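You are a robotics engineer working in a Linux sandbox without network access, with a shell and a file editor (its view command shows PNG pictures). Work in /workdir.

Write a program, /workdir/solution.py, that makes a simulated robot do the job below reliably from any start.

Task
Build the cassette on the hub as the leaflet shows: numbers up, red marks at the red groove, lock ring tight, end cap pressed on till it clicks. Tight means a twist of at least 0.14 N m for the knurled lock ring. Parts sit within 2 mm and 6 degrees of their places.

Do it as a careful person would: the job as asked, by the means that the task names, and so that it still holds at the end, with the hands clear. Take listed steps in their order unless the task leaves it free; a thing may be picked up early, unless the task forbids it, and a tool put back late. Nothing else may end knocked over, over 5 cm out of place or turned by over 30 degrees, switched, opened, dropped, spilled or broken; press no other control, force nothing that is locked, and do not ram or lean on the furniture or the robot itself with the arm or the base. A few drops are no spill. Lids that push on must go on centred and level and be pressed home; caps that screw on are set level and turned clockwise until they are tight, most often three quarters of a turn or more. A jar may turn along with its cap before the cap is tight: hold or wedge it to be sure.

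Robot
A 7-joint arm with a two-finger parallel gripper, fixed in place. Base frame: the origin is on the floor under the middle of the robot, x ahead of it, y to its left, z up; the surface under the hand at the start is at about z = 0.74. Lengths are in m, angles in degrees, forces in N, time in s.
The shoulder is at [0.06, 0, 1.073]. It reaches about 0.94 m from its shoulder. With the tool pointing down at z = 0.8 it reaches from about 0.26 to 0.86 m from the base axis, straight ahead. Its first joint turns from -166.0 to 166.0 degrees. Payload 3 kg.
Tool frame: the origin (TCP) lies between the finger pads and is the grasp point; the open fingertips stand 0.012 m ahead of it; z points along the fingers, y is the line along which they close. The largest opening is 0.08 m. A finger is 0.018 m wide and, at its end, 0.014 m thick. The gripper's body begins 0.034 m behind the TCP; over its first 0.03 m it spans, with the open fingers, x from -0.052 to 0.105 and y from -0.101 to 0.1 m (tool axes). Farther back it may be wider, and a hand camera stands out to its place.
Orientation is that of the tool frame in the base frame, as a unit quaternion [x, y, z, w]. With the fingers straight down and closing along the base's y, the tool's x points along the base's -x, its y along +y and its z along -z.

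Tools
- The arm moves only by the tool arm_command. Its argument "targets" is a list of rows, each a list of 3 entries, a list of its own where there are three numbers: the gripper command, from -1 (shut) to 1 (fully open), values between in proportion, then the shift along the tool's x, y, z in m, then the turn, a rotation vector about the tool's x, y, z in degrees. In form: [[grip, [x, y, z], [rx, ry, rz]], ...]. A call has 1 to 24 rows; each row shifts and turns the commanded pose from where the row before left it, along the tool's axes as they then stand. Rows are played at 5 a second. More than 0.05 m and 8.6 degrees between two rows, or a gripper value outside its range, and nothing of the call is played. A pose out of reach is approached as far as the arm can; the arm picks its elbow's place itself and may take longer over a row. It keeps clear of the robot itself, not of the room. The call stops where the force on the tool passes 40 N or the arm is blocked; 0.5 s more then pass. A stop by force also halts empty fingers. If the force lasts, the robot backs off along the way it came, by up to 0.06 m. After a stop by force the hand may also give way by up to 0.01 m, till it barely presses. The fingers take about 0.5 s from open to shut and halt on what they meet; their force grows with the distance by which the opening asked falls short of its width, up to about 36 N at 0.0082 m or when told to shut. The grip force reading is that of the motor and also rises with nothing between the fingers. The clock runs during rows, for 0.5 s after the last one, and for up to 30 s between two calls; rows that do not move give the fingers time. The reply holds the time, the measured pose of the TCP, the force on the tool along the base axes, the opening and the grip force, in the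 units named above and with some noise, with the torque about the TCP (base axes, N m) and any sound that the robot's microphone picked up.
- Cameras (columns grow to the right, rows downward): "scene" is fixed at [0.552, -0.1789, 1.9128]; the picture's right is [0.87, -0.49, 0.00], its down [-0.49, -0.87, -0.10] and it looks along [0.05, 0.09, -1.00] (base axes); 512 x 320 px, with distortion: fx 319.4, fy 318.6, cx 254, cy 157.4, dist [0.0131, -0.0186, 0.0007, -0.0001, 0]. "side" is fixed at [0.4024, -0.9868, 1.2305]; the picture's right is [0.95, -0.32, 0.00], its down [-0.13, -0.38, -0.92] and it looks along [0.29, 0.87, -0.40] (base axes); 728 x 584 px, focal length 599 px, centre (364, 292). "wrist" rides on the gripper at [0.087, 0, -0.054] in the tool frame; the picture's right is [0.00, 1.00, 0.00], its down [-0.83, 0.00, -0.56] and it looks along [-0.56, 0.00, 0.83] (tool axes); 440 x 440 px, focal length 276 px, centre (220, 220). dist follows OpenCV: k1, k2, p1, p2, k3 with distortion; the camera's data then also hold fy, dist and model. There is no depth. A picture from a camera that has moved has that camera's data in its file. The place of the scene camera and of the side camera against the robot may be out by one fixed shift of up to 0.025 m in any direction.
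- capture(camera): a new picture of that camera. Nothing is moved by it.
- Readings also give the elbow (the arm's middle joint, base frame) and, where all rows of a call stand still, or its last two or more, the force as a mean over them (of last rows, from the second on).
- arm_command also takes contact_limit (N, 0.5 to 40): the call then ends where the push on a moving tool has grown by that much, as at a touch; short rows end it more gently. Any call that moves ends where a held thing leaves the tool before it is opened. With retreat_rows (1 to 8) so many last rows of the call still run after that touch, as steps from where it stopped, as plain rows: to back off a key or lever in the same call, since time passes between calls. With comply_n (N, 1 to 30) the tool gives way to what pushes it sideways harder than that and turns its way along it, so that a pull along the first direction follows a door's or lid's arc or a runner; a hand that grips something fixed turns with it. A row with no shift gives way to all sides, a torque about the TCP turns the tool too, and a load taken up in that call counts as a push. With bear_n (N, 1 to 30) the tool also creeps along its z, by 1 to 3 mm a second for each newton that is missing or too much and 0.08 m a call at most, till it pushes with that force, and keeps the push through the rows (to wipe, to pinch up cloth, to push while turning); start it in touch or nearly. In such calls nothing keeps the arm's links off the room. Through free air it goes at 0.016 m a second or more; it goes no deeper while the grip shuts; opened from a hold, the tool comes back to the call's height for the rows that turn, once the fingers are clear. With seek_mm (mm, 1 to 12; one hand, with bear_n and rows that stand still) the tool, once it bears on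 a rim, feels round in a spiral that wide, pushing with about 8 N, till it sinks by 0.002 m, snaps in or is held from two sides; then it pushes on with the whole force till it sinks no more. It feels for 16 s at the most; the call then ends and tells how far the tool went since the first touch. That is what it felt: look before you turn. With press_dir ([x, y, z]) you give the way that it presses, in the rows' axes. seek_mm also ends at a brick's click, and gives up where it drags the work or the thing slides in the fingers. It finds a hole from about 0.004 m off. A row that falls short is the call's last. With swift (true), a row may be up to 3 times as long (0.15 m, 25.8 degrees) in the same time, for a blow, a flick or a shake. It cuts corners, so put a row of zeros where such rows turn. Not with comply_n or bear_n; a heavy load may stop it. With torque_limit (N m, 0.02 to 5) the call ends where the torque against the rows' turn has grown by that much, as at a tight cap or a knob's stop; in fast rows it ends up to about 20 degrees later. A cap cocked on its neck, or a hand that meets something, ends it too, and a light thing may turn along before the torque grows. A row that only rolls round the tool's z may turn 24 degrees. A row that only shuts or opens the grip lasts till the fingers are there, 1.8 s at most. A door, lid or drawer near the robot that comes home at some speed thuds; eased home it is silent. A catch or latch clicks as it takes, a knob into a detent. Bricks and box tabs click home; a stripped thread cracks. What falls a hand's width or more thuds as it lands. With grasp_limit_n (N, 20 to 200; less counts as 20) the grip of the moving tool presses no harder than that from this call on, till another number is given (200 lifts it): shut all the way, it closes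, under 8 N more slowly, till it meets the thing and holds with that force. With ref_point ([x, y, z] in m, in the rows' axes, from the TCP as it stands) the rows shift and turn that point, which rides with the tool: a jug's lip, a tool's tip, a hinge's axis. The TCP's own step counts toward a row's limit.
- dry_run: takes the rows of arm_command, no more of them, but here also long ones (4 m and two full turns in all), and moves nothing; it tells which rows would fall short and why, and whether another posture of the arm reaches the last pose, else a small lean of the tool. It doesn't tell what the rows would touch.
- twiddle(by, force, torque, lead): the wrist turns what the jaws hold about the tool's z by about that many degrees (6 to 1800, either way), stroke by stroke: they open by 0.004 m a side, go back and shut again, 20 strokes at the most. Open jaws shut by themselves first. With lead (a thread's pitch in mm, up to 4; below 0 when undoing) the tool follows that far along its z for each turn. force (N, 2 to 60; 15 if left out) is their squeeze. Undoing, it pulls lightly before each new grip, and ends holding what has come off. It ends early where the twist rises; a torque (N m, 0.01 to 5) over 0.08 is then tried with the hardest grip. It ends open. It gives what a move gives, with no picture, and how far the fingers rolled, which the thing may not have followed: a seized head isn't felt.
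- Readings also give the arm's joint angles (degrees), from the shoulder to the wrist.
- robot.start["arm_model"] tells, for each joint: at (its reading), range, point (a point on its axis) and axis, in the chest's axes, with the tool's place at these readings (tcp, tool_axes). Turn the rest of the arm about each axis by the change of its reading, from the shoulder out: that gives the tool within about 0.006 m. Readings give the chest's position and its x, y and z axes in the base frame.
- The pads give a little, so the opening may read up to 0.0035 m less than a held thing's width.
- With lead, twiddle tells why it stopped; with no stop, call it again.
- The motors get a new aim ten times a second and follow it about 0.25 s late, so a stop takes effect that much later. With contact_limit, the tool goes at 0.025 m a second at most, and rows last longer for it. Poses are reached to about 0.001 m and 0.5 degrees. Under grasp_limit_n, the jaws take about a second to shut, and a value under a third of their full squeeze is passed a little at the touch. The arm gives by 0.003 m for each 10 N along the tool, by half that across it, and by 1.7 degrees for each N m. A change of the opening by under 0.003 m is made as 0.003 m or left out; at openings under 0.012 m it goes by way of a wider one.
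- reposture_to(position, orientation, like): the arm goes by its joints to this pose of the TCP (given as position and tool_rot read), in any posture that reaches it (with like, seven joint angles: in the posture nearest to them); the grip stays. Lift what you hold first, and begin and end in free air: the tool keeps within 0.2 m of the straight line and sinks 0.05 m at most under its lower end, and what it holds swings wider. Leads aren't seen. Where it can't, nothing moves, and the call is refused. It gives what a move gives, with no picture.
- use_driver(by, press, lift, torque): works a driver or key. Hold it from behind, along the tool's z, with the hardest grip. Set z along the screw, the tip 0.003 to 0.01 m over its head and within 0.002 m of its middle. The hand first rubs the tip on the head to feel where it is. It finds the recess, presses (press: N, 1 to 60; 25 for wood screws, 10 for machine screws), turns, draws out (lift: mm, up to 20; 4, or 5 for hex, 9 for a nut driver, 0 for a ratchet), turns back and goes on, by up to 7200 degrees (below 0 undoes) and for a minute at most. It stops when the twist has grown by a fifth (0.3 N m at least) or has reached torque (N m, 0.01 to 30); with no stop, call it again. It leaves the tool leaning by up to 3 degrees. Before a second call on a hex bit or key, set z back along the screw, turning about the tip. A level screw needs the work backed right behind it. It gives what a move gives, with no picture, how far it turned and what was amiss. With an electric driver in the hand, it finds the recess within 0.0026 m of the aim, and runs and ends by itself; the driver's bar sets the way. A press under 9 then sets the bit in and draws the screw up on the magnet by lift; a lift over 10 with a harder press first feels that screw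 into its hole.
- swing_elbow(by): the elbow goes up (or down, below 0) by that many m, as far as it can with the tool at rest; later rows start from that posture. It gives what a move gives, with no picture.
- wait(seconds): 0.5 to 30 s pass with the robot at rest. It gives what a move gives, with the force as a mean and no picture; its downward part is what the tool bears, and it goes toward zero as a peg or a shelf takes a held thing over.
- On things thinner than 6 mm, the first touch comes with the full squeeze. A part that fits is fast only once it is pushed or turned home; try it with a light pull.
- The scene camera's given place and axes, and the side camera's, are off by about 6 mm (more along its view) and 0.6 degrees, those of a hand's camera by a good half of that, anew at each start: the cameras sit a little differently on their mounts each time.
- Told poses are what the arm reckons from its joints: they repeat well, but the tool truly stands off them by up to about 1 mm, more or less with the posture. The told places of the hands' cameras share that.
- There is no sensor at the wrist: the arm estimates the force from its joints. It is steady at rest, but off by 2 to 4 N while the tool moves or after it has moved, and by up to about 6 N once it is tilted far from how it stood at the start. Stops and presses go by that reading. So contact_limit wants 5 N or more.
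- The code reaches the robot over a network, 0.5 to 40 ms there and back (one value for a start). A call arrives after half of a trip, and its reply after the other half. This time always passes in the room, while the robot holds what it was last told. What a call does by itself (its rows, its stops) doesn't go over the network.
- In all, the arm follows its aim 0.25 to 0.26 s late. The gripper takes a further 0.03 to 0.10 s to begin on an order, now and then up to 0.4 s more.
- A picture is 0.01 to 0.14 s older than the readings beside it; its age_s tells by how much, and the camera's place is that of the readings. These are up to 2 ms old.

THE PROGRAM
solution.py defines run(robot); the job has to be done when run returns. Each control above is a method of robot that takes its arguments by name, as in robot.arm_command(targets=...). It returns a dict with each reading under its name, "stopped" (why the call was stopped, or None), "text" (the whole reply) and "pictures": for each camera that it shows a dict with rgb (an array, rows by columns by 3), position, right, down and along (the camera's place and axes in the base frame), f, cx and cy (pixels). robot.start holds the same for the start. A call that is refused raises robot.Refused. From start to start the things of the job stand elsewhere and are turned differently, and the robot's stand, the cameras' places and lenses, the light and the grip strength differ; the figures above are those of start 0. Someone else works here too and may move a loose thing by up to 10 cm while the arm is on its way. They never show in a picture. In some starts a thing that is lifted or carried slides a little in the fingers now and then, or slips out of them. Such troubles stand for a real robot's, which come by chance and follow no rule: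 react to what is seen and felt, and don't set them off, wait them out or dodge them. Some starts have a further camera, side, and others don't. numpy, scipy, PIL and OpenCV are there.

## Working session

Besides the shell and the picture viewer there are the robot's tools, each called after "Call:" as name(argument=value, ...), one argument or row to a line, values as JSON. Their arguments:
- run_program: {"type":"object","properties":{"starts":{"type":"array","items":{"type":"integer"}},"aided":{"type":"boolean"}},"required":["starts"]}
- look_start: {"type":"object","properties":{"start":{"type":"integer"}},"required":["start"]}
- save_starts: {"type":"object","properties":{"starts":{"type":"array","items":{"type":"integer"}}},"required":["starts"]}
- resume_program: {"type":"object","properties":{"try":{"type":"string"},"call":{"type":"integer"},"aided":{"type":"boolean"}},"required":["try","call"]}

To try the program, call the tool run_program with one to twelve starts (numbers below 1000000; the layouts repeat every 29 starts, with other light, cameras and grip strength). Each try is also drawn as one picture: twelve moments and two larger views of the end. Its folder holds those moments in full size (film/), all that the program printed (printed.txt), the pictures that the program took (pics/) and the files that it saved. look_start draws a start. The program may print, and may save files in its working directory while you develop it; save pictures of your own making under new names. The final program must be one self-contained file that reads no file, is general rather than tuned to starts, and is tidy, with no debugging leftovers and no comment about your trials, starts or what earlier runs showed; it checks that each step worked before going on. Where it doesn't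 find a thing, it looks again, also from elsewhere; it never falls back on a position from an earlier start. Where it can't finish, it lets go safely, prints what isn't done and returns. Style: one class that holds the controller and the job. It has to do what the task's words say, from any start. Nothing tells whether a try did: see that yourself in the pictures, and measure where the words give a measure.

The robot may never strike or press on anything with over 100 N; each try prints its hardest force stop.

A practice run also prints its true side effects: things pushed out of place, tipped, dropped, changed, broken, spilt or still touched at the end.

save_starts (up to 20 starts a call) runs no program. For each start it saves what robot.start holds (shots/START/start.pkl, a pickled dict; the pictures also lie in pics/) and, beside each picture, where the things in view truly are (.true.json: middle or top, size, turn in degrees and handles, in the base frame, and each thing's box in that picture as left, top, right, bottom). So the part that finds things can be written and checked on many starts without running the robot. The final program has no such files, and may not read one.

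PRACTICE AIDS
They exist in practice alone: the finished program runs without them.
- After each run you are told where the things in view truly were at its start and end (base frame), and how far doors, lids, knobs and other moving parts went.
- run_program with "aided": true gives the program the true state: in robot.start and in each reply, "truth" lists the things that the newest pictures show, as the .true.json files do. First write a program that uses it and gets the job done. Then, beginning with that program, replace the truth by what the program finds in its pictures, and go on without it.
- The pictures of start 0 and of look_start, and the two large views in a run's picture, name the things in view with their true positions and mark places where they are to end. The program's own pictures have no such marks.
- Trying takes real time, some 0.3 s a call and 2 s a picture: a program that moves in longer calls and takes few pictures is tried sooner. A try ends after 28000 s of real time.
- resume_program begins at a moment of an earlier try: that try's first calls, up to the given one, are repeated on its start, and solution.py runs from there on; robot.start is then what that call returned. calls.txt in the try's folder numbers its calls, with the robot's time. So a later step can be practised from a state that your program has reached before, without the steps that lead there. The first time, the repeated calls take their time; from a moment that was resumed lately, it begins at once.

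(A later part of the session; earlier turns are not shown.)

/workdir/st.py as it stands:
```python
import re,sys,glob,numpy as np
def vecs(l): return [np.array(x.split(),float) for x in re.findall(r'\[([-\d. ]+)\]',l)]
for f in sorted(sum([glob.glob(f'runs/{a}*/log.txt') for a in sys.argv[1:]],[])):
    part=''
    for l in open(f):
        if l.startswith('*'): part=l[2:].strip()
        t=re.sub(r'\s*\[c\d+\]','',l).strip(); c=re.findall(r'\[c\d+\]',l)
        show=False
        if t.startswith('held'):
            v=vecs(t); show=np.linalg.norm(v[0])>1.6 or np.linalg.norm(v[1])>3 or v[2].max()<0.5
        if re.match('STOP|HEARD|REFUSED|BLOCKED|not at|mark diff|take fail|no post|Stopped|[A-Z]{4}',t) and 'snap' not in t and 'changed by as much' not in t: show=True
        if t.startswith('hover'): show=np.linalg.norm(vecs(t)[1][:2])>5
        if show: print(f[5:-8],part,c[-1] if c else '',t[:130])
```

```bash
cd /workdir && c() { sed -n "/$2/,/$3/p" runs/033_start$1/log.txt | cut -c1-${4:-175}; echo; }; c 12 '^\* lock' '^\* end'; c 13 '^\* spacer' Stopped; c 14 '^\* spacer' Stopped; cat runs/033_start15/log.txt | cut -c1-150; c 16 '^\* lock' Stopped; c 18 '^\* 26T' '^\* spacer'; grep -h "held" runs/033*/log.txt | wc -l;  python3 st.py 033 | grep "spacer.*held\|shim.*held" | cut -c1-130
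```

```text
* lock ring 561.7
      [c141]  grip lock ring cost 0.45 room 16 yaw 30 pitch 0
      [c142]      [c143]    hover [ 449.9 -184.3  753. ] d [ 0.2  0.  -0.5] [0.  0.1 0.1] sc 0.85 0.85
    down [ 0.3  0.4 -0.1] F [-0.2, -0.1, 1.0]
    op 37.1 39.9
    STOP stopped in row 2: the held thing left the tool; the commanded pose is now the measured one [ 450.  -183.9  790.7] [-0.4, 0.1, -0.3]
    take failed op 30.2
      [c144]  grip lock ring cost 0.46 room 17 yaw 60 pitch 0
      [c145]    not at hover
      [c146]      [c147]      [c148]  stock [('end', 441, -106, 0.87)]
      [c149]      [c150]      [c151]      [c152]  stock [('loc', 506, -159, 0.91), ('end', 440, -109, 0.9)]
      [c153]  grip lock ring cost 1.35 room 5 yaw 45 pitch 20
      [c154]      [c155]    hover [ 505.8 -158.7  753. ] d [ 0.2  0.2 -0.9] [0.3 0.2 0. ] sc 0.85 0.80
    down [-0.2  0.   0.4] F [2.0, -0.6, 2.0]
    op 38.2 32.1
      [c156]    held [-0.2 -0.  -4.5] [-0. -0. -0.] sc [0.29 0.83] op 37.4
    spot [ 406. -179.  754.]
    STOP stopped in row 6: the force on the tool changed by as much as was asked; the commanded pose now lies on the row's line, as far along as the tool got [ 402.7 -181.1  7
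      [c157]  grip lock ring cost 0.45 room 50 yaw 60 pitch 0
      [c158]      [c159]    hover [ 404.9 -179.4  753.2] d [-0.  -0.1 -0.5] [ 0.   0.  -0.2] sc 0.87 0.87
    down [ 0.1 -0.4  0.2] F [0.0, 0.0, 2.0]
    op 38.3 39.5
      [c160]    held [-0.2 -0.8  0.7] [ 0. -0.  0.] sc [0.87 0.87] op 38.3
      [c161]    held [ 0.1 -0.  -0.1] [-0.  0. -0.] sc [0.81 0.81] op 38.3
    axis [0.6 0.4]
    STOP stopped in row 3: the force on the tool changed by as much as was asked; the commanded pose now lies on the row's line, as far along as the tool got [600.9 -99.3 910.
    ring at [-0.5  0.  16.1] [-2.1, 1.9, 0.3]
    tw [-2.2 -1.2 10.7] None 360.0 None
    tw [-1.7 -0.9  9.8] None 360.0 None
    tw [-1.6 -0.8 10.1] None 360.0 None
    tw [-1.9 -0.9  8.2] None 360.0 None
    tw [-1.8 -1.1  8.4] None 360.0 None
    tw [-1.9 -1.1  8.5] the twist at the wrist rose to the torque asked for 332.0 None
    tw [-0.   0.1  9.4] the twist at the wrist rose to the torque asked for 1.0 None
      [c162]    seat [ 0.3 -0.1 -0.4] [-0.   0.1  0. ] sc 0.74 True
* end cap 882.3

* spacer 150.2
  grip spacer cost 0.00 room 78 yaw -0 pitch 30
      [c035]      [c036]    hover [400.6 122.5 766.6] d [-0.9 -0.2  0.5] [ 0.   0.3 -0.5] sc 0.78 0.74
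    down [-0.3  0.1  0.5] F [0.4, -1.0, 0.1]
    op 41.2 31.1
      [c037]    held [ 0.9 -0.6 -0.8] [0. 0. 0.] sc [0.79 0.79] op 41.2
    STOP travel the held thing left the tool; the commanded pose is now the measured one [401.1 122.4 979.9]
      [c038]    NOTON op 34.4
Stopped: the spacer did not go on. Not done: spacer, 29T sprocket, spacer, 26T sprocket, spacer, 23T sprocket, spacer, 20T sprocket, spacer, 18T sprocket, spacer, 16T sprocket

* spacer 152.0
  grip spacer cost 0.00 room 77 yaw -0 pitch 30
      [c036]      [c037]    hover [526.6 250.6 767. ] d [0.6 1.6 1.2] [-0.3  0.1  0.2] sc 0.79 0.76
    down [ 0.3 -0.2  0.3] F [-0.2, -1.5, -0.3]
    op 41.2 38.6
      [c038]    held [-1.8 -0.8 -1.2] [-0. -0.  0.] sc [0.43 0.88] op 41.2
      [c039]    held [-0.7 -0.1  1. ] [-0.  0. -0.] sc [0.79 0.79] op 41.2
    sight [ 0.9 -0.1 27.6] [  -0.2    0.2 -180. ] hub [-0.   0.1] q 0.78 e [-0.4  0.2  0.3] F [0.3, -0.6, 0.5]
    STOP stopped in row 4: the held thing left the tool; the commanded pose is now the measured one [ 654.3 -149.4  912. ] [1.6, -0.7, 0.1]
      [c040]    NOTON op 34.3
Stopped: the spacer did not go on. Not done: spacer, 29T sprocket, spacer, 26T sprocket, spacer, 23T sprocket, spacer, 20T sprocket, spacer, 18T sprocket, spacer, 16T sprocket

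      [c000]      [c001]      [c002]      [c003]      [c004]cal [ 0.97 -1.05  3.95] [-0.12  0.11  0.12] 0.89
    no posture
Stopped: the arm cannot look at the hub. Not done: spoke guard, gold shim, 32T sprocket, spacer, 29T sprocket, spacer, 26T sprocket, spacer, 23T sproc
* lock ring 560.9
      [c141]  grip lock ring cost 0.58 room 44 yaw 15 pitch 0
      [c142]      [c143]    hover [ 411.5 -126.2  753.5] d [ 0.2  0.7 -0.4] [ 0.  -0.   0.2] sc 0.89 0.89
    down [-0.3 -0.3  0.3] F [1.2, -0.9, 1.5]
    op 37.2 37.2
      [c144]    held [-0.3 -0.4  0.3] [-0. -0. -0.] sc [0.85 0.85] op 37.2
      [c145]    held [-0.3 -0.2  0.2] [-0. -0.  0.] sc [0.84 0.84] op 37.2
    axis [-0.   0.4]
    STOP stopped in row 3: the force on the tool changed by as much as was asked; the commanded pose now lies on the row's line, as far along as the tool got [600.4 -49.5 910.
    ring at [-0.6 -0.1 16.5] [-0.2, -0.7, 1.3]
    tw [-0.3 -0.3 10.4] None 360.0 None
    tw [-1.4 -1.  10.3] None 360.0 None
    tw [-0.6 -0.4  9.8] None 360.0 None
    tw [-0.5 -0.4  9. ] None 360.0 None
    tw [-0.9 -0.5  8.8] None 360.0 None
    tw [-0.8 -0.3  9.2] None 360.0 None
    tw [-0.7 -0.6 10.2] the twist at the wrist rose to the torque asked for 2.0 None
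    tw [ 0.   0.2 10.1] the twist at the wrist rose to the torque asked for 2.0 None
      [c146]    seat [ 0.5  0.3 -0.2] [-0. -0. -0.] sc 0.79 True
* end cap 796.0
      [c147]  grip end cap cost 0.73 room 17 yaw 15 pitch 0
      [c148]      [c149]    hover [433.2 -54.3 760.4] d [-0.2  0.2 -0.8] [-0.3  0.2 -0.1] sc 0.91 0.91
    down [ 0.7 -0.3  0.6] F [1.0, -2.1, 2.1]
    op 18.2 37.1
      [c150]    held [ 4.2  0.8 -1.6] [-0.  0. -0.] sc [0.83 0.82] op 18.2
      [c151]    held [ 2.2  1.9 -1.6] [-0.  0. -0.] sc [0.83 0.83] op 18.2
    axis [-0.6 -0.2]
    cap [ 0.6 -0.7 24.9] 13.7 [-5.4, -1.9, 23.4] False
      [c152]    seat [-0.9  1.6 -0.4] [-0.1  0.2  0. ] sc 0.48 True
Stopped: the end cap did not click on. Not done: end cap

* 26T sprocket 230.0
  grip 26T sprocket cost 0.05 room 84 yaw 81 pitch 30
      [c057]      [c058]    hover [ 737.9 -444.1  765.2] d [ 2.4 -0.3 -0.6] [0.2 0.3 0.2] sc 0.94 0.94
    down [0.1 0.1 0.1] F [-0.8, -0.9, 1.7]
    op 5.9 44.9
    STOP stopped in row 2: the held thing left the tool; the commanded pose is now the measured one [ 742.7 -416.7  809.5] [0.3, -0.7, 0.2]
    take failed op 0.0
  grip 26T sprocket cost 0.05 room 82 yaw 81 pitch 30
      [c059]      [c060]    hover [ 739.8 -446.2  764. ] d [ 1.9 -2.  -1.2] [0.  0.2 0.4] sc 0.70 0.63
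    down [ 1.2 -0.2  1.2] F [-0.9, 1.8, 5.6]
    op 5.7 45.1
      [c061]    held [0.3 1.9 5.6] [-13.5   3.2  -0.3] sc [0.85 0.85] op 5.7
    take failed op 5.7
    PUTBACK
  grip 26T sprocket cost 0.05 room 77 yaw 83 pitch 30
      [c062]      [c063]    hover [ 738.4 -444.1  765. ] d [-1.4  2.   1. ] [-0.2  0.1 -0.1] sc 0.94 0.93
    down [-0.1  0.   0.1] F [-2.0, -3.2, 1.5]
    op 5.9 44.9
      [c064]    held [-0.3 -0.2  0.4] [-0.2  0.  -0.4] sc [0.88 0.88] op 5.9
      [c065]    held [ 0.1 -0.  -1.4] [ 1.9 -1.   0.1] sc [0.79 0.79] op 5.9
    sight [-0.3 -0.2 24.4] [-1.9  1.1  0.1] hub [0.2 0.2] q 0.67 e [ 0.4  0.4 -0. ] F [0.5, -1.6, 1.2]
      [c066]    held [ 0.  -0.1  0.2] [ 0.3 -0.  -0. ] sc [0.72 0.72] op 5.9
    sight [0.2 0.1 6.2] [-0.1  0.1 -0. ] hub [0.1 0.3] q 0.64 e [-0.3  0.1  0. ] F [1.6, -1.0, 1.2]
      [c067]    held [ 0.   0.  -0.1] [0.  0.2 0.1] sc [0.68 0.68] op 5.9
    sight [ 0.1  0.2 -2.2] [-0.2  0.1  0.1] hub [ 0.3 -0. ] q 0.71 e [ 0.1 -0.5  0.2] F [0.4, -0.6, 1.1]
      [c068]    seat [ 0.2 -0.   0. ] [-0.1 -0.2 -0. ] sc 0.57 True
* spacer 287.7

424
033_start11 spacer 159.7 [c038] held [-1.2  0.8 -1.4] [ 0.  0. -0.] sc [0.87 0.87] op 41.3
033_start11 spacer 159.7 [c041] held [ 1.2  0.2 -2.6] [0. 0. 0.] sc [0.78 0.78] op 41.3
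033_start11 spacer 236.5 [c055] held [ 0.1 -0.1 -1.6] [-0.  0.  0.] sc [0.85 0.84] op 41.8
033_start11 spacer 293.7 [c069] held [ 0.2  0.1 -1.7] [-0.  0. -0.] sc [0.85 0.84] op 41.8
033_start11 spacer 345.6 [c083] held [-2.4 -1.7 -0.3] [-0. -0. -0.] sc [0.33 0.78] op 41.3
033_start11 spacer 460.9 [c111] held [-0.8 -1.8 -1.9] [0. 0. 0.] sc [0.41 0.79] op 41.4
033_start11 spacer 514.2 [c125] held [-2.   0.3 -1.3] [ 0.  0. -0.] sc [0.33 0.84] op 41.1
033_start12 spacer 478.8 [c122] held [-1.5  1.   0.4] [-0.  0.  0.] sc [0.89 0.89] op 41.0
033_start13 spacer 150.2  STOP travel the held thing left the tool; the commanded pose is now the measured one [401.1 122.4 979.9]
033_start14 spacer 152.0 [c038] held [-1.8 -0.8 -1.2] [-0. -0.  0.] sc [0.43 0.88] op 41.2
033_start14 spacer 152.0  STOP stopped in row 4: the held thing left the tool; the commanded pose is now the measured one [ 654.3 
033_start16 spacer 155.8 [c038] held [ 1.5  0.7 -1.6] [-0. -0. -0.] sc [0.84 0.84] op 41.3
033_start16 spacer 207.8 [c052] held [ 1.  -0.  -1.7] [-0.  0. -0.] sc [0.85 0.85] op 41.3
033_start16 spacer 261.8 [c066] held [ 1.1 -0.1 -1.5] [ 0.  0. -0.] sc [0.89 0.89] op 41.3
033_start16 spacer 315.4 [c080] held [ 1.1  0.4 -1.1] [-0.  0.  0.] sc [0.89 0.89] op 41.3
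033_start16 spacer 429.1 [c108] held [-0.5 -0.9 -1.8] [-0.  0. -0.] sc [0.82 0.82] op 41.0
033_start16 spacer 482.2 [c122] held [ 0.9  0.6 -1.4] [-0. -0. -0.] sc [0.84 0.84] op 41.3
033_start16 spacer 482.2 [c123] held [3.1 0.1 1.4] [-0. -0. -0.] sc [0.37 0.75] op 40.8
033_start17 spacer 229.3 [c056] held [-2.2  0.2 -0.8] [ 0.  0. -0.] sc [0.36 0.85] op 41.4
033_start17 spacer 392.3 [c098] held [-1.1  0.6 -1.2] [-0. -0. -0.] sc [0.84 0.84] op 41.0
033_start17 spacer 446.3 [c112] held [-1.6  0.4 -0.3] [-0.  0. -0.] sc [0.86 0.86] op 41.0
033_start18 spacer 203.9 [c052] held [ 1.3  1.  -1. ] [-0. -0. -0.] sc [0.83 0.83] op 40.9
033_start18 spacer 287.7 [c071] held [ 0.9  0.7 -1.3] [-0. -0. -0.] sc [0.84 0.84] op 40.9
033_start18 spacer 340.4 [c085] held [ 1.   0.8 -1.3] [-0. -0. -0.] sc [0.85 0.85] op 40.9
033_start18 spacer 396.6 [c099] held [ 1.3 -0.3 -1.3] [0. 0. 0.] sc [0.81 0.81] op 40.9
033_start18 spacer 505.3 [c129] held [-1.2 -0.2  1.4] [ 0. -0.  0.] sc [0.66 0.66] op 40.9
```

```bash
cd /workdir && wc -l src/*.py && cat src/a_geo.py src/b_pic.py src/c_out.py
```

```text
   73 src/a_geo.py
  131 src/b_pic.py
   81 src/c_out.py
   80 src/d_parts.py
   95 src/e_find.py
   63 src/f_arm.py
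  551 src/g_job.py
   18 src/z_dbg.py
 1092 total
"""Builds the 12-32 cassette on its hub, guided by the wrist camera.

Lengths are in millimetres and angles in degrees; poses are 4 x 4 matrices.
A part's frame lies in the middle of its top face, with x towards its red mark.
The hub's frame lies in the middle of the splined body's rim, with x towards the red groove.
"""
from types import SimpleNamespace as Record

import cv2
import numpy as np
from scipy.spatial.transform import Rotation

X, Y, Z = np.eye(3)
inv = np.linalg.inv
norm = np.linalg.norm


# ---------------------------------------------------------------- poses

def pose_of(rotation, place=(0, 0, 0)):
    pose = np.eye(4)
    pose[:3, :3], pose[:3, 3] = rotation, place
    return pose


def shift(x=0.0, y=0.0, z=0.0):
    return pose_of(np.eye(3), (x, y, z))


def turn(axis, angle=1.0):
    """A turn about an axis; without an angle, the axis is a rotation vector in degrees."""
    return pose_of(cv2.Rodrigues(np.radians(np.multiply(axis, angle), dtype=float))[0])


def turn_vector(pose):
    return Rotation.from_matrix(pose[:3, :3]).as_rotvec(degrees=True)


def apply(pose, points):
    return np.asarray(points, float) @ pose[:3, :3].T + pose[:3, 3]


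def heading(vector):
    return np.degrees(np.arctan2(vector[1], vector[0]))


def lean(pose):
    """How far the pose's z stands from upright."""
    return np.degrees(np.arccos(min(pose[2, 2], 1.0)))


def wrap(angle):
    return (angle + 180) % 360 - 180


def level(place, yaw=0.0):
    return shift(*place) @ turn(Z, yaw)


def at_height(pose, z):
    return shift(z=z - pose[2, 3]) @ pose


def hand(yaw, pitch):
    """Fingers down; the hand leans by pitch towards yaw, and the camera stands on the other side."""
    return turn(Z, yaw) @ turn(Y, 180 + pitch)


def between(start, goal, step, step_angle):
    """Poses along the straight way from start to goal, the goal included."""
    way, swing = goal[:3, 3] - start[:3, 3], turn_vector(inv(start) @ goal)
    count = int(max(1, np.ceil(norm(way) / step), np.ceil(norm(swing) / step_angle)))
    return [shift(*way * share) @ start @ turn(swing, share) for share in np.arange(1, count + 1) / count]


# ---------------------------------------------------------------- pictures

CAMERA_MOUNT = shift(86.6, 0, -54.2) @ turn(Y, -34.22) @ turn(Z, 90)

# One finger in the tool's axes, with y counted from its pad: the blocks that hide the view, and its clear edges.
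FINGER_BLOCKS = [np.array([[x, y, z] for x in (-10, 10) for y in (-1.5, 15.5) for z in (-7, 12.5)]),
                 np.array([[x, y, z] for x in (-11, 11) for y, z in ((7, -5), (17, -5), (8, -34), (35, -34))])]
FINGER_EDGES = np.array([[8.8, 2.0, 9.6, 9.14, 13.0, 9.71], [8.7, 9.24, 8.51, 8.9, 9.2, -3.95],
                         [8.63, 14.39, 8.44, 8.98, 14.35, -4.01], [7.99, 7.93, -5.64, -6.5, 7.92, -5.61],
                         [-8.27, 6.49, -5.53, -8.04, 0.82, -5.5], [8.96, 16.38, -6.78, 9.91, 22.78, -17.88],
                         [9.17, 8.59, -7.15, 9.98, 16.43, -20.4], [-9.22, 8.7, -7.12, -9.62, 13.9, -16.44]])


def make_picture(shot, tool, opening, mount=CAMERA_MOUNT):
    """A wrist picture, placed by the tool's reading and the camera's calibrated mount."""
    tones = cv2.GaussianBlur(np.sqrt(shot['rgb'].astype(np.float32)), (0, 0), 0.7)
    picture = Record(tones=tones, opening=opening, tool=tool, camera=tool @ mount, focal=shot['f'],
                     centre=np.array([shot['cx'], shot['cy']]))
    free = np.zeros(tones.shape[:2], np.uint8)
    free[3:-3, 3:-3] = 1
    for side in (1, -1):
        for block in FINGER_BLOCKS:
            corners = project(picture, apply(tool, (block + Y * opening / 2) * [1, side, 1]))
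            cv2.fillConvexPoly(free, cv2.convexHull(corners.round().astype(np.int32)), 0)
    picture.free = free
    return picture


def project(picture, points):
    seen = apply(inv(picture.camera), points)
    return seen[..., :2] / np.maximum(seen[..., 2:], 1) * picture.focal + picture.centre


def on_plane(picture, pixel, z):
    """The point at height z that a pixel shows."""
    ray = picture.camera[:3, :3] @ [*(np.asarray(pixel) - picture.centre) / picture.focal, 1]
    return picture.camera[:3, 3] + ray * (z - picture.camera[2, 3]) / ray[2]


def sample(image, pixels, mode=cv2.INTER_LINEAR):
    grid = pixels.reshape(-1, pixels.shape[-2], 2).astype(np.float32)
    return cv2.remap(image, grid, None, mode).reshape(pixels.shape[:-1] + image.shape[2:])


def in_sight(picture, pixels):
    return sample(picture.free, pixels, cv2.INTER_NEAREST) > 0


def grain_of(tones):
    """For each pixel, twice the direction of its edge as a vector that is long where the edge is clear."""
    dx, dy = (cv2.Sobel(tones, cv2.CV_32F, *order, scale=1 / 8) for order in ((1, 0), (0, 1)))
    xx, xy, yy = (cv2.GaussianBlur((a * b).sum(2), (0, 0), 0.6) for a, b in ((dx, dx), (dx, dy), (dy, dy)))
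    return np.dstack([xx - yy, 2 * xy]) / (xx + yy + 0.15)[..., None]


def outline_pixels(picture, outline, poses):
    """Where an outline shows at one or many poses, and its normals there."""
    rotation, place = np.swapaxes(poses[..., :3, :3], -1, -2), poses[..., None, :3, 3]
    points = outline[:, :3] @ rotation + place
    pixels = project(picture, points)
    along = project(picture, points + 0.1 * outline[:, 3:] @ rotation) - pixels
    along /= norm(along, axis=-1, keepdims=True) + 1e-9
    return points, pixels, along[..., ::-1] * [1, -1]


def agreement(picture, outline, poses):
    """How well the picture's edges run along an outline at each pose: 0 by chance, 1 at best."""
    if not hasattr(picture, 'grain'):
        picture.grain = grain_of(picture.tones)
    _, pixels, normals = outline_pixels(picture, outline, np.asarray(poses))
    grain, seen = sample(picture.grain, pixels), in_sight(picture, pixels)
    nx, ny = normals[..., 0], normals[..., 1]
    match = grain[..., 0] * (nx * nx - ny * ny) + grain[..., 1] * 2 * nx * ny
    return (match * seen).sum(-1) / np.maximum(seen.sum(-1), 0.5 * len(outline))


def agreements(picture, outline, poses):
    return np.concatenate([agreement(picture, outline, poses[i:i + 1000]) for i in range(0, len(poses), 1000)])


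def best_pose(picture, outline, poses):
    poses = np.reshape(poses, (-1, 4, 4))
    return poses[agreements(picture, outline, poses).argmax()]


def around(pose, reach, step):
    """The pose shifted over a level grid."""
    steps = np.arange(-reach, reach + step / 2, step)
    return np.array([shift(x, y) for x in steps for y in steps]) @ pose


def nearest_edges(picture, pixels, normals, window):
    """The distance along each normal to the likeliest edge within the window, and its weight."""
    steps = np.arange(-window - 1, window + 1.01, 0.5)
    profile = sample(picture.tones, pixels[:, None] + normals[:, None] * steps[:, None], cv2.INTER_CUBIC)
    slope = norm(profile[:, 2:] - profile[:, :-2], axis=2)
    before, here, after, steps = slope[:, :-2], slope[:, 1:-1], slope[:, 2:], steps[2:-2]
    merit = here * (here >= after) * (here > before) * np.exp(-0.5 * (steps / window) ** 2)
    pick = np.arange(len(pixels)), merit.argmax(1)
    bend = np.minimum(before[pick] - 2 * here[pick] + after[pick], -1e-6)
    found = (merit[pick] > 0.3) & in_sight(picture, pixels)
    distance = steps[pick[1]] + 0.25 * (before[pick] - after[pick]) / bend
    return distance * found, np.minimum(here[pick], 1) * found


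def fit(views, pose, play, windows=(3, 2, 1.5)):
    """Refines a pose on the edges of (picture, outline) pairs.

    play says how far it may be off along, and about, the base axes.
    """
    start, change = pose, np.zeros(6)
    scale = np.array([1, 1, 1, *np.radians([1, 1, 1])])
    for window in windows:
        slopes, gaps, weights = [], [], []
        for picture, outline in views:
            points, pixels, normals = outline_pixels(picture, outline, pose)
            gap, weight = nearest_edges(picture, pixels, normals, window)
            slope = np.stack([((project(picture, points + 0.1 * axis) - pixels) * normals).sum(1) * 10
                              for axis in (X, Y, Z)], 1)
            slopes.append(np.hstack([slope, np.cross(points - pose[:3, 3], slope)]) * scale)
            gaps.append(gap)
            weights.append(weight)
        slope, gap, weight = np.vstack(slopes), np.concatenate(gaps), np.concatenate(weights) ** 2
        gap = gap + slope @ change
        for softness in (2, 1, 0.6, 0.4, 0.4, 0.4):
            trust = weight / (1 + ((gap - slope @ change) / softness) ** 2)
            change = np.linalg.solve(slope.T * trust @ slope + np.diag(0.5 / np.square(play)), slope.T * trust @ gap)
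        pose = pose_of(turn(change[3:])[:3, :3] @ start[:3, :3], start[:3, 3] + change[:3])
    return pose


# ---------------------------------------------------------------- outlines: rows of a point and the edge's direction

def circle(radius, z=0.0, count=40, angles=None):
    a = np.radians(np.linspace(0, 360, count, endpoint=False) if angles is None else angles)
    return np.stack([radius * np.cos(a), radius * np.sin(a), 0 * a + z, -np.sin(a), np.cos(a), 0 * a], 1)


def segment(start, end, count):
    way = np.subtract(end, start)
    return np.hstack([np.linspace(start, end, count), np.tile(way / norm(way), (count, 1))])


def turned(outline, angles):
    """Copies of an outline, turned about z by each of the angles."""
    return np.vstack([apply(turn(Z, a), np.reshape(outline, (-1, 3))).reshape(-1, 6) for a in angles])


def windows_outline(inner, outer, half_spoke):
    """The six windows between the spokes."""
    count = int((outer - inner) / 4) + 1
    sides = [segment((inner + 1.6, y, 0), (outer - 2, y, 0), count) for y in (half_spoke, -half_spoke)]
    arcs = [circle(inner, angles=(22, 30, 38)), circle(outer, angles=np.linspace(14, 46, 6))]
    return turned(np.vstack(sides + arcs), range(0, 360, 60))


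def teeth_outline(teeth, tip):
    tooth = [[tip, 0, 0, 0, 1, 0], [tip - 1, 1.85, 0, -0.91, 0.41, 0], [tip - 1, -1.85, 0, 0.91, 0.41, 0],
             [tip - 4, 3.35, 0, -0.9, 0.44, 0], [tip - 4, -3.35, 0, 0.9, 0.44, 0],
             *circle(tip - 5.6, angles=[180 / teeth])]
    return turned(np.array(tooth), 90 + 360 * np.arange(teeth) / teeth)


def fingers_outline(opening):
    finger = np.vstack([segment(edge[:3], edge[3:], 6) for edge in FINGER_EDGES])
    finger[:, 1] += opening / 2
    return np.vstack([finger, finger * [1, -1, 1, 1, -1, 1]])


def crossing(outline, eye, z):
    """Where the lines from an outline's points to the eye pass the height z."""
    points = outline[:, :3]
    return (points + (eye - points) * ((z - points[:, 2]) / (eye[2] - points[:, 2]))[:, None])[:, :2]


def hub_outline(picture, hub, part=None):
    """What shows of the hub's rim, shoulder and axle; through the bore alone where a part is over them."""
    eye = apply(inv(hub), picture.camera[:3, 3])
    low = np.vstack([circle(14.65, 0, 48), circle(16.15, 0, 48), circle(9.05, 2.2, 32)])
    for radius, z in [(9.7, 2.6)] + [(7.7, z) for z in np.linspace(2.8, 14.5, 8)]:
        low = low[(low[:, 2] > z - 0.5) | (norm(crossing(low, eye, z), axis=1) > radius)]
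    chamfer = circle(7.3, 13.1, 24)
    edges = [low, circle(6.05, 14.8, 24), chamfer[norm(crossing(chamfer, eye, 14.8), axis=1) > 6.7]]
    if norm(eye[:2]) > 20:
        spread = np.degrees(np.arccos(7 / norm(eye[:2])))
        edges.append(turned(segment((7.3, 0, 5), (7.3, 0, 12.5), 5), heading(eye) + np.array([spread, -spread])))
    edges = np.vstack(edges)
    if part is not None:
        middle = apply(inv(hub), part[:3, 3])
        for z in (middle[2], middle[2] - 2):
            edges = edges[(edges[:, 2] > z + 1) | (norm(crossing(edges, eye, z) - middle[:2], axis=1) < 16)]
    return edges


# ---------------------------------------------------------------- colours, from tones that are roots of the pixel values

def redness(tones):
    return (tones[..., 0] - tones[..., 1:].max(-1)) / (tones.mean(-1) + 2)


def blueness(tones):
    return (tones[..., 2] - tones[..., :2].max(-1)) / (tones.mean(-1) + 2)


def yellowness(tones):
    return (tones[..., :2].min(-1) - tones[..., 2]) / (tones.mean(-1) + 2)


def tones_at(picture, pose, points):
    return sample(picture.tones, project(picture, apply(pose, points)))
```

```bash
cd /workdir && cat src/d_parts.py src/e_find.py src/f_arm.py
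```

```text
# ---------------------------------------------------------------- the parts

TABLE = 740.0           # nominal heights; every one is measured again before it is used
ON_PEG = TABLE + 26
HUB_RIM = TABLE + 149.5
LOW_CORNER = np.array([-9.0, 0, 12])  # of a fingertip, when the hand leans


def leaning_grips(angles, reach, depth, pitch=30):
    """Tool poses in a part's frame that dip only the fingertips' corners under its top face.

    Held so, a part can be set on the hub with the fingers clear of the stack, and the camera looks down its bore.
    """
    return [turn(Z, a) @ shift(reach, 0, -depth) @ hand(0, pitch) @ shift(*-LOW_CORNER) for a in angles]


def side_grips(depth, pitches):
    """Tool poses in a round part's frame with the pads' ends on both sides of it."""
    return [shift(z=-depth) @ hand(a, pitch) @ shift(z=-8.5) for pitch in pitches for a in range(0, 360, 15)]


def make_part(name, radius, rim, **traits):
    """width: what the jaws read when they hold it; opening, squeeze: what is asked of them before and then."""
    usual = dict(outline=rim, teeth=0, round=False, count=1, thickness=1.8, lies_at=ON_PEG, pinched=False,
                 band=radius - 2, colour=lambda band, beside: True, least=0.45, slack=1.5, slide=None)
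    part = Record(name=name, radius=radius, rim=rim, **{**usual, **traits})
    part.squeeze = traits.get('squeeze', max(part.width - 7, 0))
    return part


def sprocket(teeth, **traits):
    tip = 6.35 / np.sin(np.pi / teeth) + 2.1
    rim = teeth_outline(teeth, tip)
    outline = np.vstack([rim, windows_outline(21.9, tip - 11.8, 3.8)]) if teeth >= 18 else rim
    return make_part(f'{teeth}T sprocket', tip, rim, outline=outline, teeth=teeth, **traits)


def spoked(teeth, reach, depth=3.5, pitch=30, opening=13, **traits):
    grips = leaning_grips(range(0, 360, 60), reach, depth, pitch)
    return sprocket(teeth, grips=grips, pinched=True, width=6, opening=opening, **traits)


def round_part(name, outer, inner, **traits):
    return make_part(name, outer, np.vstack([circle(outer), circle(inner)]), round=True, band=(outer + inner) / 2,
                     least=0.6, **traits)


GUARD = make_part('spoke guard', 70.5, circle(70.5, 0, 60), pinched=True, width=10.6, opening=19, squeeze=0,
                  outline=np.vstack([circle(70.5, 0, 60), windows_outline(28.3, 51.3, 6.2)]),
                  grips=leaning_grips(range(0, 360, 60), 40, 3.5))
SHIM = round_part('gold shim', 21.5, 17.8, width=41.8, opening=52, grips=leaning_grips(range(0, 360, 20), 3, 5.5),
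                  colour=lambda band, beside: yellowness(band) > 0.14 and redness(band) < 0.25)
SPACER = round_part('spacer', 21.5, 17.8, width=41.2, opening=52, grips=SHIM.grips, count=7, thickness=2.25,
                    colour=lambda band, beside: band.mean() < 0.75 * beside and np.ptp(band) < 0.28 * band.mean())
SPROCKETS = [spoked(32, 29.5), spoked(29, 29.5), spoked(26, 29.5), spoked(23, 28.8),
             spoked(20, 23, depth=2, pitch=40, opening=10, squeeze=0, slack=0.6, slide=(1, 0, -0.6)),
             sprocket(18, grips=leaning_grips(range(15, 360, 30), 5, 9), width=73.6, opening=80),
             sprocket(16, grips=leaning_grips(range(10, 360, 20), 4, 7), width=66.2, opening=78),
             sprocket(14, grips=leaning_grips(range(10, 360, 20), 3, 6), width=58.1, opening=70),
             sprocket(12, grips=leaning_grips(range(10, 360, 20), 2.5, 5), width=50.4, opening=62,
                      thickness=4.1, lies_at=ON_PEG + 2.3)]
LOCK_RING = round_part('lock ring', 19.8, 10.95, width=37.1, opening=50, thickness=13.6, lies_at=TABLE + 13.6,
                       grips=side_grips(3.5, [0]), slanted=side_grips(3.5, [0, -10, -20, 15, 30]),
                       colour=lambda band, beside: blueness(band) > 0.12)
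END_CAP = round_part('end cap', 10.2, 7.2, width=19.2, opening=34, thickness=21, lies_at=TABLE + 21,
                     grips=side_grips(6.5, [0]), slanted=side_grips(5, [0, -10, -20, 15, 30]),
                     colour=lambda band, beside: redness(band) > 0.18)
HUB = make_part('hub', 16.2, np.vstack([circle(16.15), circle(14.65), circle(9.05)]), round=True, count=8, width=0)


def leaflet():
    """The parts in their order, each with the height of its top face over the hub's rim."""
    steps, top = [(GUARD, -38.8), (SHIM, -35.8)], -35.8
    stack = [part for each in SPROCKETS[:-2] for part in (each, SPACER)] + SPROCKETS[-2:]
    for part in stack:
        top += part.thickness
        steps.append((part, top))
    return steps + [(LOCK_RING, 9.3), (END_CAP, 23.2)]


# ---------------------------------------------------------------- finding things

def calibrate(pictures):
    """The camera's true mount, from where the fingers show in pictures with different openings."""
    views = [(Record(**{**vars(p), 'camera': CAMERA_MOUNT, 'free': np.pad(p.free[6:-6, 6:-6] | 1, 6)}),
              fingers_outline(p.opening)) for p in pictures]
    tries = CAMERA_MOUNT @ np.concatenate([around(shift(z=z), 10, 0.8) for z in range(-20, 21, 2)]) @ inv(CAMERA_MOUNT)
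    scores = np.mean([agreements(picture, outline, tries) for picture, outline in views], 0)
    fingers = fit(views, tries[scores.argmax()], (5, 5, 5, 0.1, 0.1, 0.1))
    return inv(fingers) @ CAMERA_MOUNT, np.mean([agreement(*view, fingers) for view in views])


def candidates(picture, part, z, near, reach, count):
    """Level poses at height z where the part's rim matches best, found in a view from straight above."""
    scale = max(0.8, (picture.camera[2, 3] - z) / picture.focal * 0.8)
    steps = np.arange(-reach - part.radius, reach + part.radius, scale)
    grid = np.dstack(np.broadcast_arrays(near[0] + steps[None], near[1] + steps[:, None], z))
    pixels = project(picture, grid)
    grain = grain_of(sample(picture.tones, pixels)) * in_sight(picture, pixels)[..., None]
    half = int(part.radius / scale) + 2
    yaws = np.arange(8) * 45 / part.teeth if part.teeth else [0]
    scores = []
    for yaw in yaws:
        rim = turned(part.rim, [yaw])
        column, row = (rim[:, :2] / scale + half).round().astype(int).T
        kernel = np.zeros((2 * half + 1, 2 * half + 1, 2), np.float32)
        np.add.at(kernel, (row, column), np.stack([rim[:, 4] ** 2 - rim[:, 3] ** 2, -2 * rim[:, 3] * rim[:, 4]], 1))
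        scores.append(sum(cv2.filter2D(grain[..., i], -1, kernel[..., i], borderType=cv2.BORDER_CONSTANT)
                          for i in (0, 1)) / len(rim))
    best = np.max(scores, 0) * (norm(grid[..., :2] - near[:2], axis=2) < reach)
    peaks = np.argwhere((best == cv2.dilate(best, np.ones((11, 11)))) & (best > 0.12))
    peaks = sorted(map(tuple, peaks), key=lambda peak: -best[peak])[:count]
    return [level(grid[peak], yaws[np.argmax([score[peak] for score in scores])]) for peak in peaks]


def turn_to_mark(picture, part, pose):
    """Among the turns that map the rim onto itself, the one that also fits the spokes and the red mark."""
    angles = np.arange(part.teeth) * 360 / part.teeth if part.teeth else np.arange(0, 60, 1.5)
    poses = np.array([pose @ turn(Z, angle) for angle in angles])
    scores = agreement(picture, part.outline, poses)
    if part.teeth:
        spot = [[r, y, 0] for r in (19.3, 20.3) for y in (-0.5, 0.5)]
        scores += 3 * np.array([redness(tones_at(picture, each, spot)).mean() for each in poses])
    return poses[scores.argmax()]


def has_colour(picture, part, pose):
    if part is HUB:
        return np.mean(blueness(tones_at(picture, pose, circle(42, TABLE + 8 - HUB_RIM)[:, :3])) > 0.04) > 0.45
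    band, inside, outside = (np.median(tones_at(picture, pose, circle(radius)[:, :3]), 0)
                             for radius in (part.band, part.band - 7, part.radius + 4))
    return part.colour(band, max(inside.mean(), outside.mean()))


def find(picture, part, z, near, reach):
    """Every sighting of the part lying level at about height z, within reach of a place; the best first."""
    found = []
    for pose in candidates(picture, part, z, near, reach, part.count * 2 + 4):
        pose = fit([(picture, part.rim)], pose, (3, 3, 1, 0.01, 0.01, 3 if part.teeth else 0.01), (2, 1.5))
        if not part.round:
            pose = fit([(picture, part.outline)], turn_to_mark(picture, part, pose), (2, 2, 1, 0.01, 0.01, 2), (1.5,))
        score = agreement(picture, part.outline, pose)
        if score > part.least and has_colour(picture, part, pose):
            found.append(Record(part=part, pose=pose, score=score, picture=picture))
    return sorted(found, key=lambda seen: -seen.score)


def sort_out(sightings):
    """Gives each place to the part that matches it best, the best first."""
    kept = []
    for seen in sorted(sightings, key=lambda seen: -seen.score - 0.3 * (not seen.part.round)):
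        if all(norm(seen.pose[:2, 3] - other.pose[:2, 3]) > 22 for other in kept):
            kept.append(seen)
    return kept


def groove_angle(picture, hub):
    """The heading of the red groove on the side of the splined body that faces the camera, and how red it is."""
    angles = heading(picture.camera[:3, 3] - hub[:3, 3]) + np.arange(-70, 70.1, 0.5)
    wall = np.array([circle(16.3, z, angles=angles)[:, :3] for z in np.arange(-30, -4)]) + hub[:3, 3]
    red = np.median(redness(sample(picture.tones, project(picture, wall))), 0)
    groove = (red > (red.max() + np.median(red)) / 2) & (abs(angles - angles[red.argmax()]) < 30)
    return angles[groove].mean(), red.max() - np.median(red)


def hue_of(tones):
    return tones / (tones.mean(-1, keepdims=True) + 1e-3)


def bare(picture, points, table_hue):
    """Which of the points show as bare table."""
    pixels = project(picture, points)
    return (norm(hue_of(sample(picture.tones, pixels)) - table_hue, axis=-1) < 0.11) & in_sight(picture, pixels)


# ---------------------------------------------------------------- the arm's reach and the hand's bulk

def box(xs, ys, zs):
    axes = [np.linspace(low, high, int((high - low) / 14) + 2) for low, high in (xs, ys, zs)]
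    return np.stack(np.meshgrid(*axes), -1).reshape(-1, 3)


HAND_BODY = np.vstack([box((-22, 22), (-102, 102), (-65, -34)), box((-32, 32), (-102, 102), (-100, -65)),
                       box((-52, -30), (-25, 25), (-85, -45)), box((30, 80), (-6, 6), (-90, -75)),
                       apply(CAMERA_MOUNT, box((-13, 13), (-13, 13), (-28, -2))),
                       *[circle(radius, z)[:, :3] for radius, z in ((50, -100), (90, -115), (90, -150), (70, -200))]])
HUB_BULK = [(40, -115), (28, -38), (18, 0), (11, 24)]  # cylinders: radius, and top over the rim


def clearance(tool, opening, hub, bulk):
    """The least gap between the hand and the hub with what is on it, or the tops of the pegs."""
    fingers = np.vstack([(block + Y * opening / 2) * [1, side, 1] for block in FINGER_BLOCKS for side in (1, -1)])
    points = apply(inv(hub) @ tool, np.vstack([HAND_BODY, fingers]))
    out = norm(points[:, :2], axis=1)
    gaps = [np.maximum(out - radius, points[:, 2] - top).min() for radius, top in bulk]
    return min(*gaps, 4 * (apply(tool, HAND_BODY)[:, 2].min() - ON_PEG - 3))


def forward(arm, joints):
    """The tool's pose at these joint angles, and its Jacobian (metres and radians)."""
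    pose, axes, points = np.eye(4), [], []
    for axis, point, change in zip(arm.axes, arm.points, joints - arm.at):
        axes.append(pose[:3, :3] @ axis)
        points.append(apply(pose, point))
        joint = turn(axis, change)
        joint[:3, 3] = point - joint[:3, :3] @ point
        pose = pose @ joint
    tool = pose @ arm.tool
    return tool, np.vstack([np.cross(axes, (tool[:3, 3] - points) / 1000).T, np.transpose(axes)])


def posture(arm, tool):
    """(strain, joint angles) of the easiest elbow-up posture for a tool pose; the strain is infinite out of reach."""
    azimuth = heading(tool[:3, 3] - arm.points[0])
    roll = azimuth - heading(-tool[:3, 0])
    low, high = arm.range.T
    best = np.inf, None
    for twist, bend in ((0, 50), (0, -20), (70, 25), (-70, 25)):
        joints = np.array([azimuth, 30, 0, 105, twist, bend, roll - 0.8 * twist])
        for _ in range(30):
            now, jacobian = forward(arm, joints)
            error = np.r_[(tool - now)[:3, 3] / 1000, np.radians(turn_vector(tool @ inv(now)))]
            if norm(error) < 3e-4:
                break
            jacobian[:, 2] = 0
            step = np.degrees(jacobian.T @ np.linalg.solve(jacobian @ jacobian.T + 1e-4 * np.eye(6), error))
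            joints = joints + step * min(1, 20 / abs(step).max())
        else:
            continue
        joints = wrap(joints - (low + high) / 2) + (low + high) / 2
        room = np.minimum(joints - low, high - joints)
        room[3] = min(room[3], joints[3] - 25)
        strain = (np.maximum(0, 1 - np.r_[room / 30, abs(joints[5]) / 25]) ** 2).sum() + 0.2 * (joints[4] / 90) ** 2
        if room.min() > 3 and strain < best[0]:
            best = strain, joints
    return best
```

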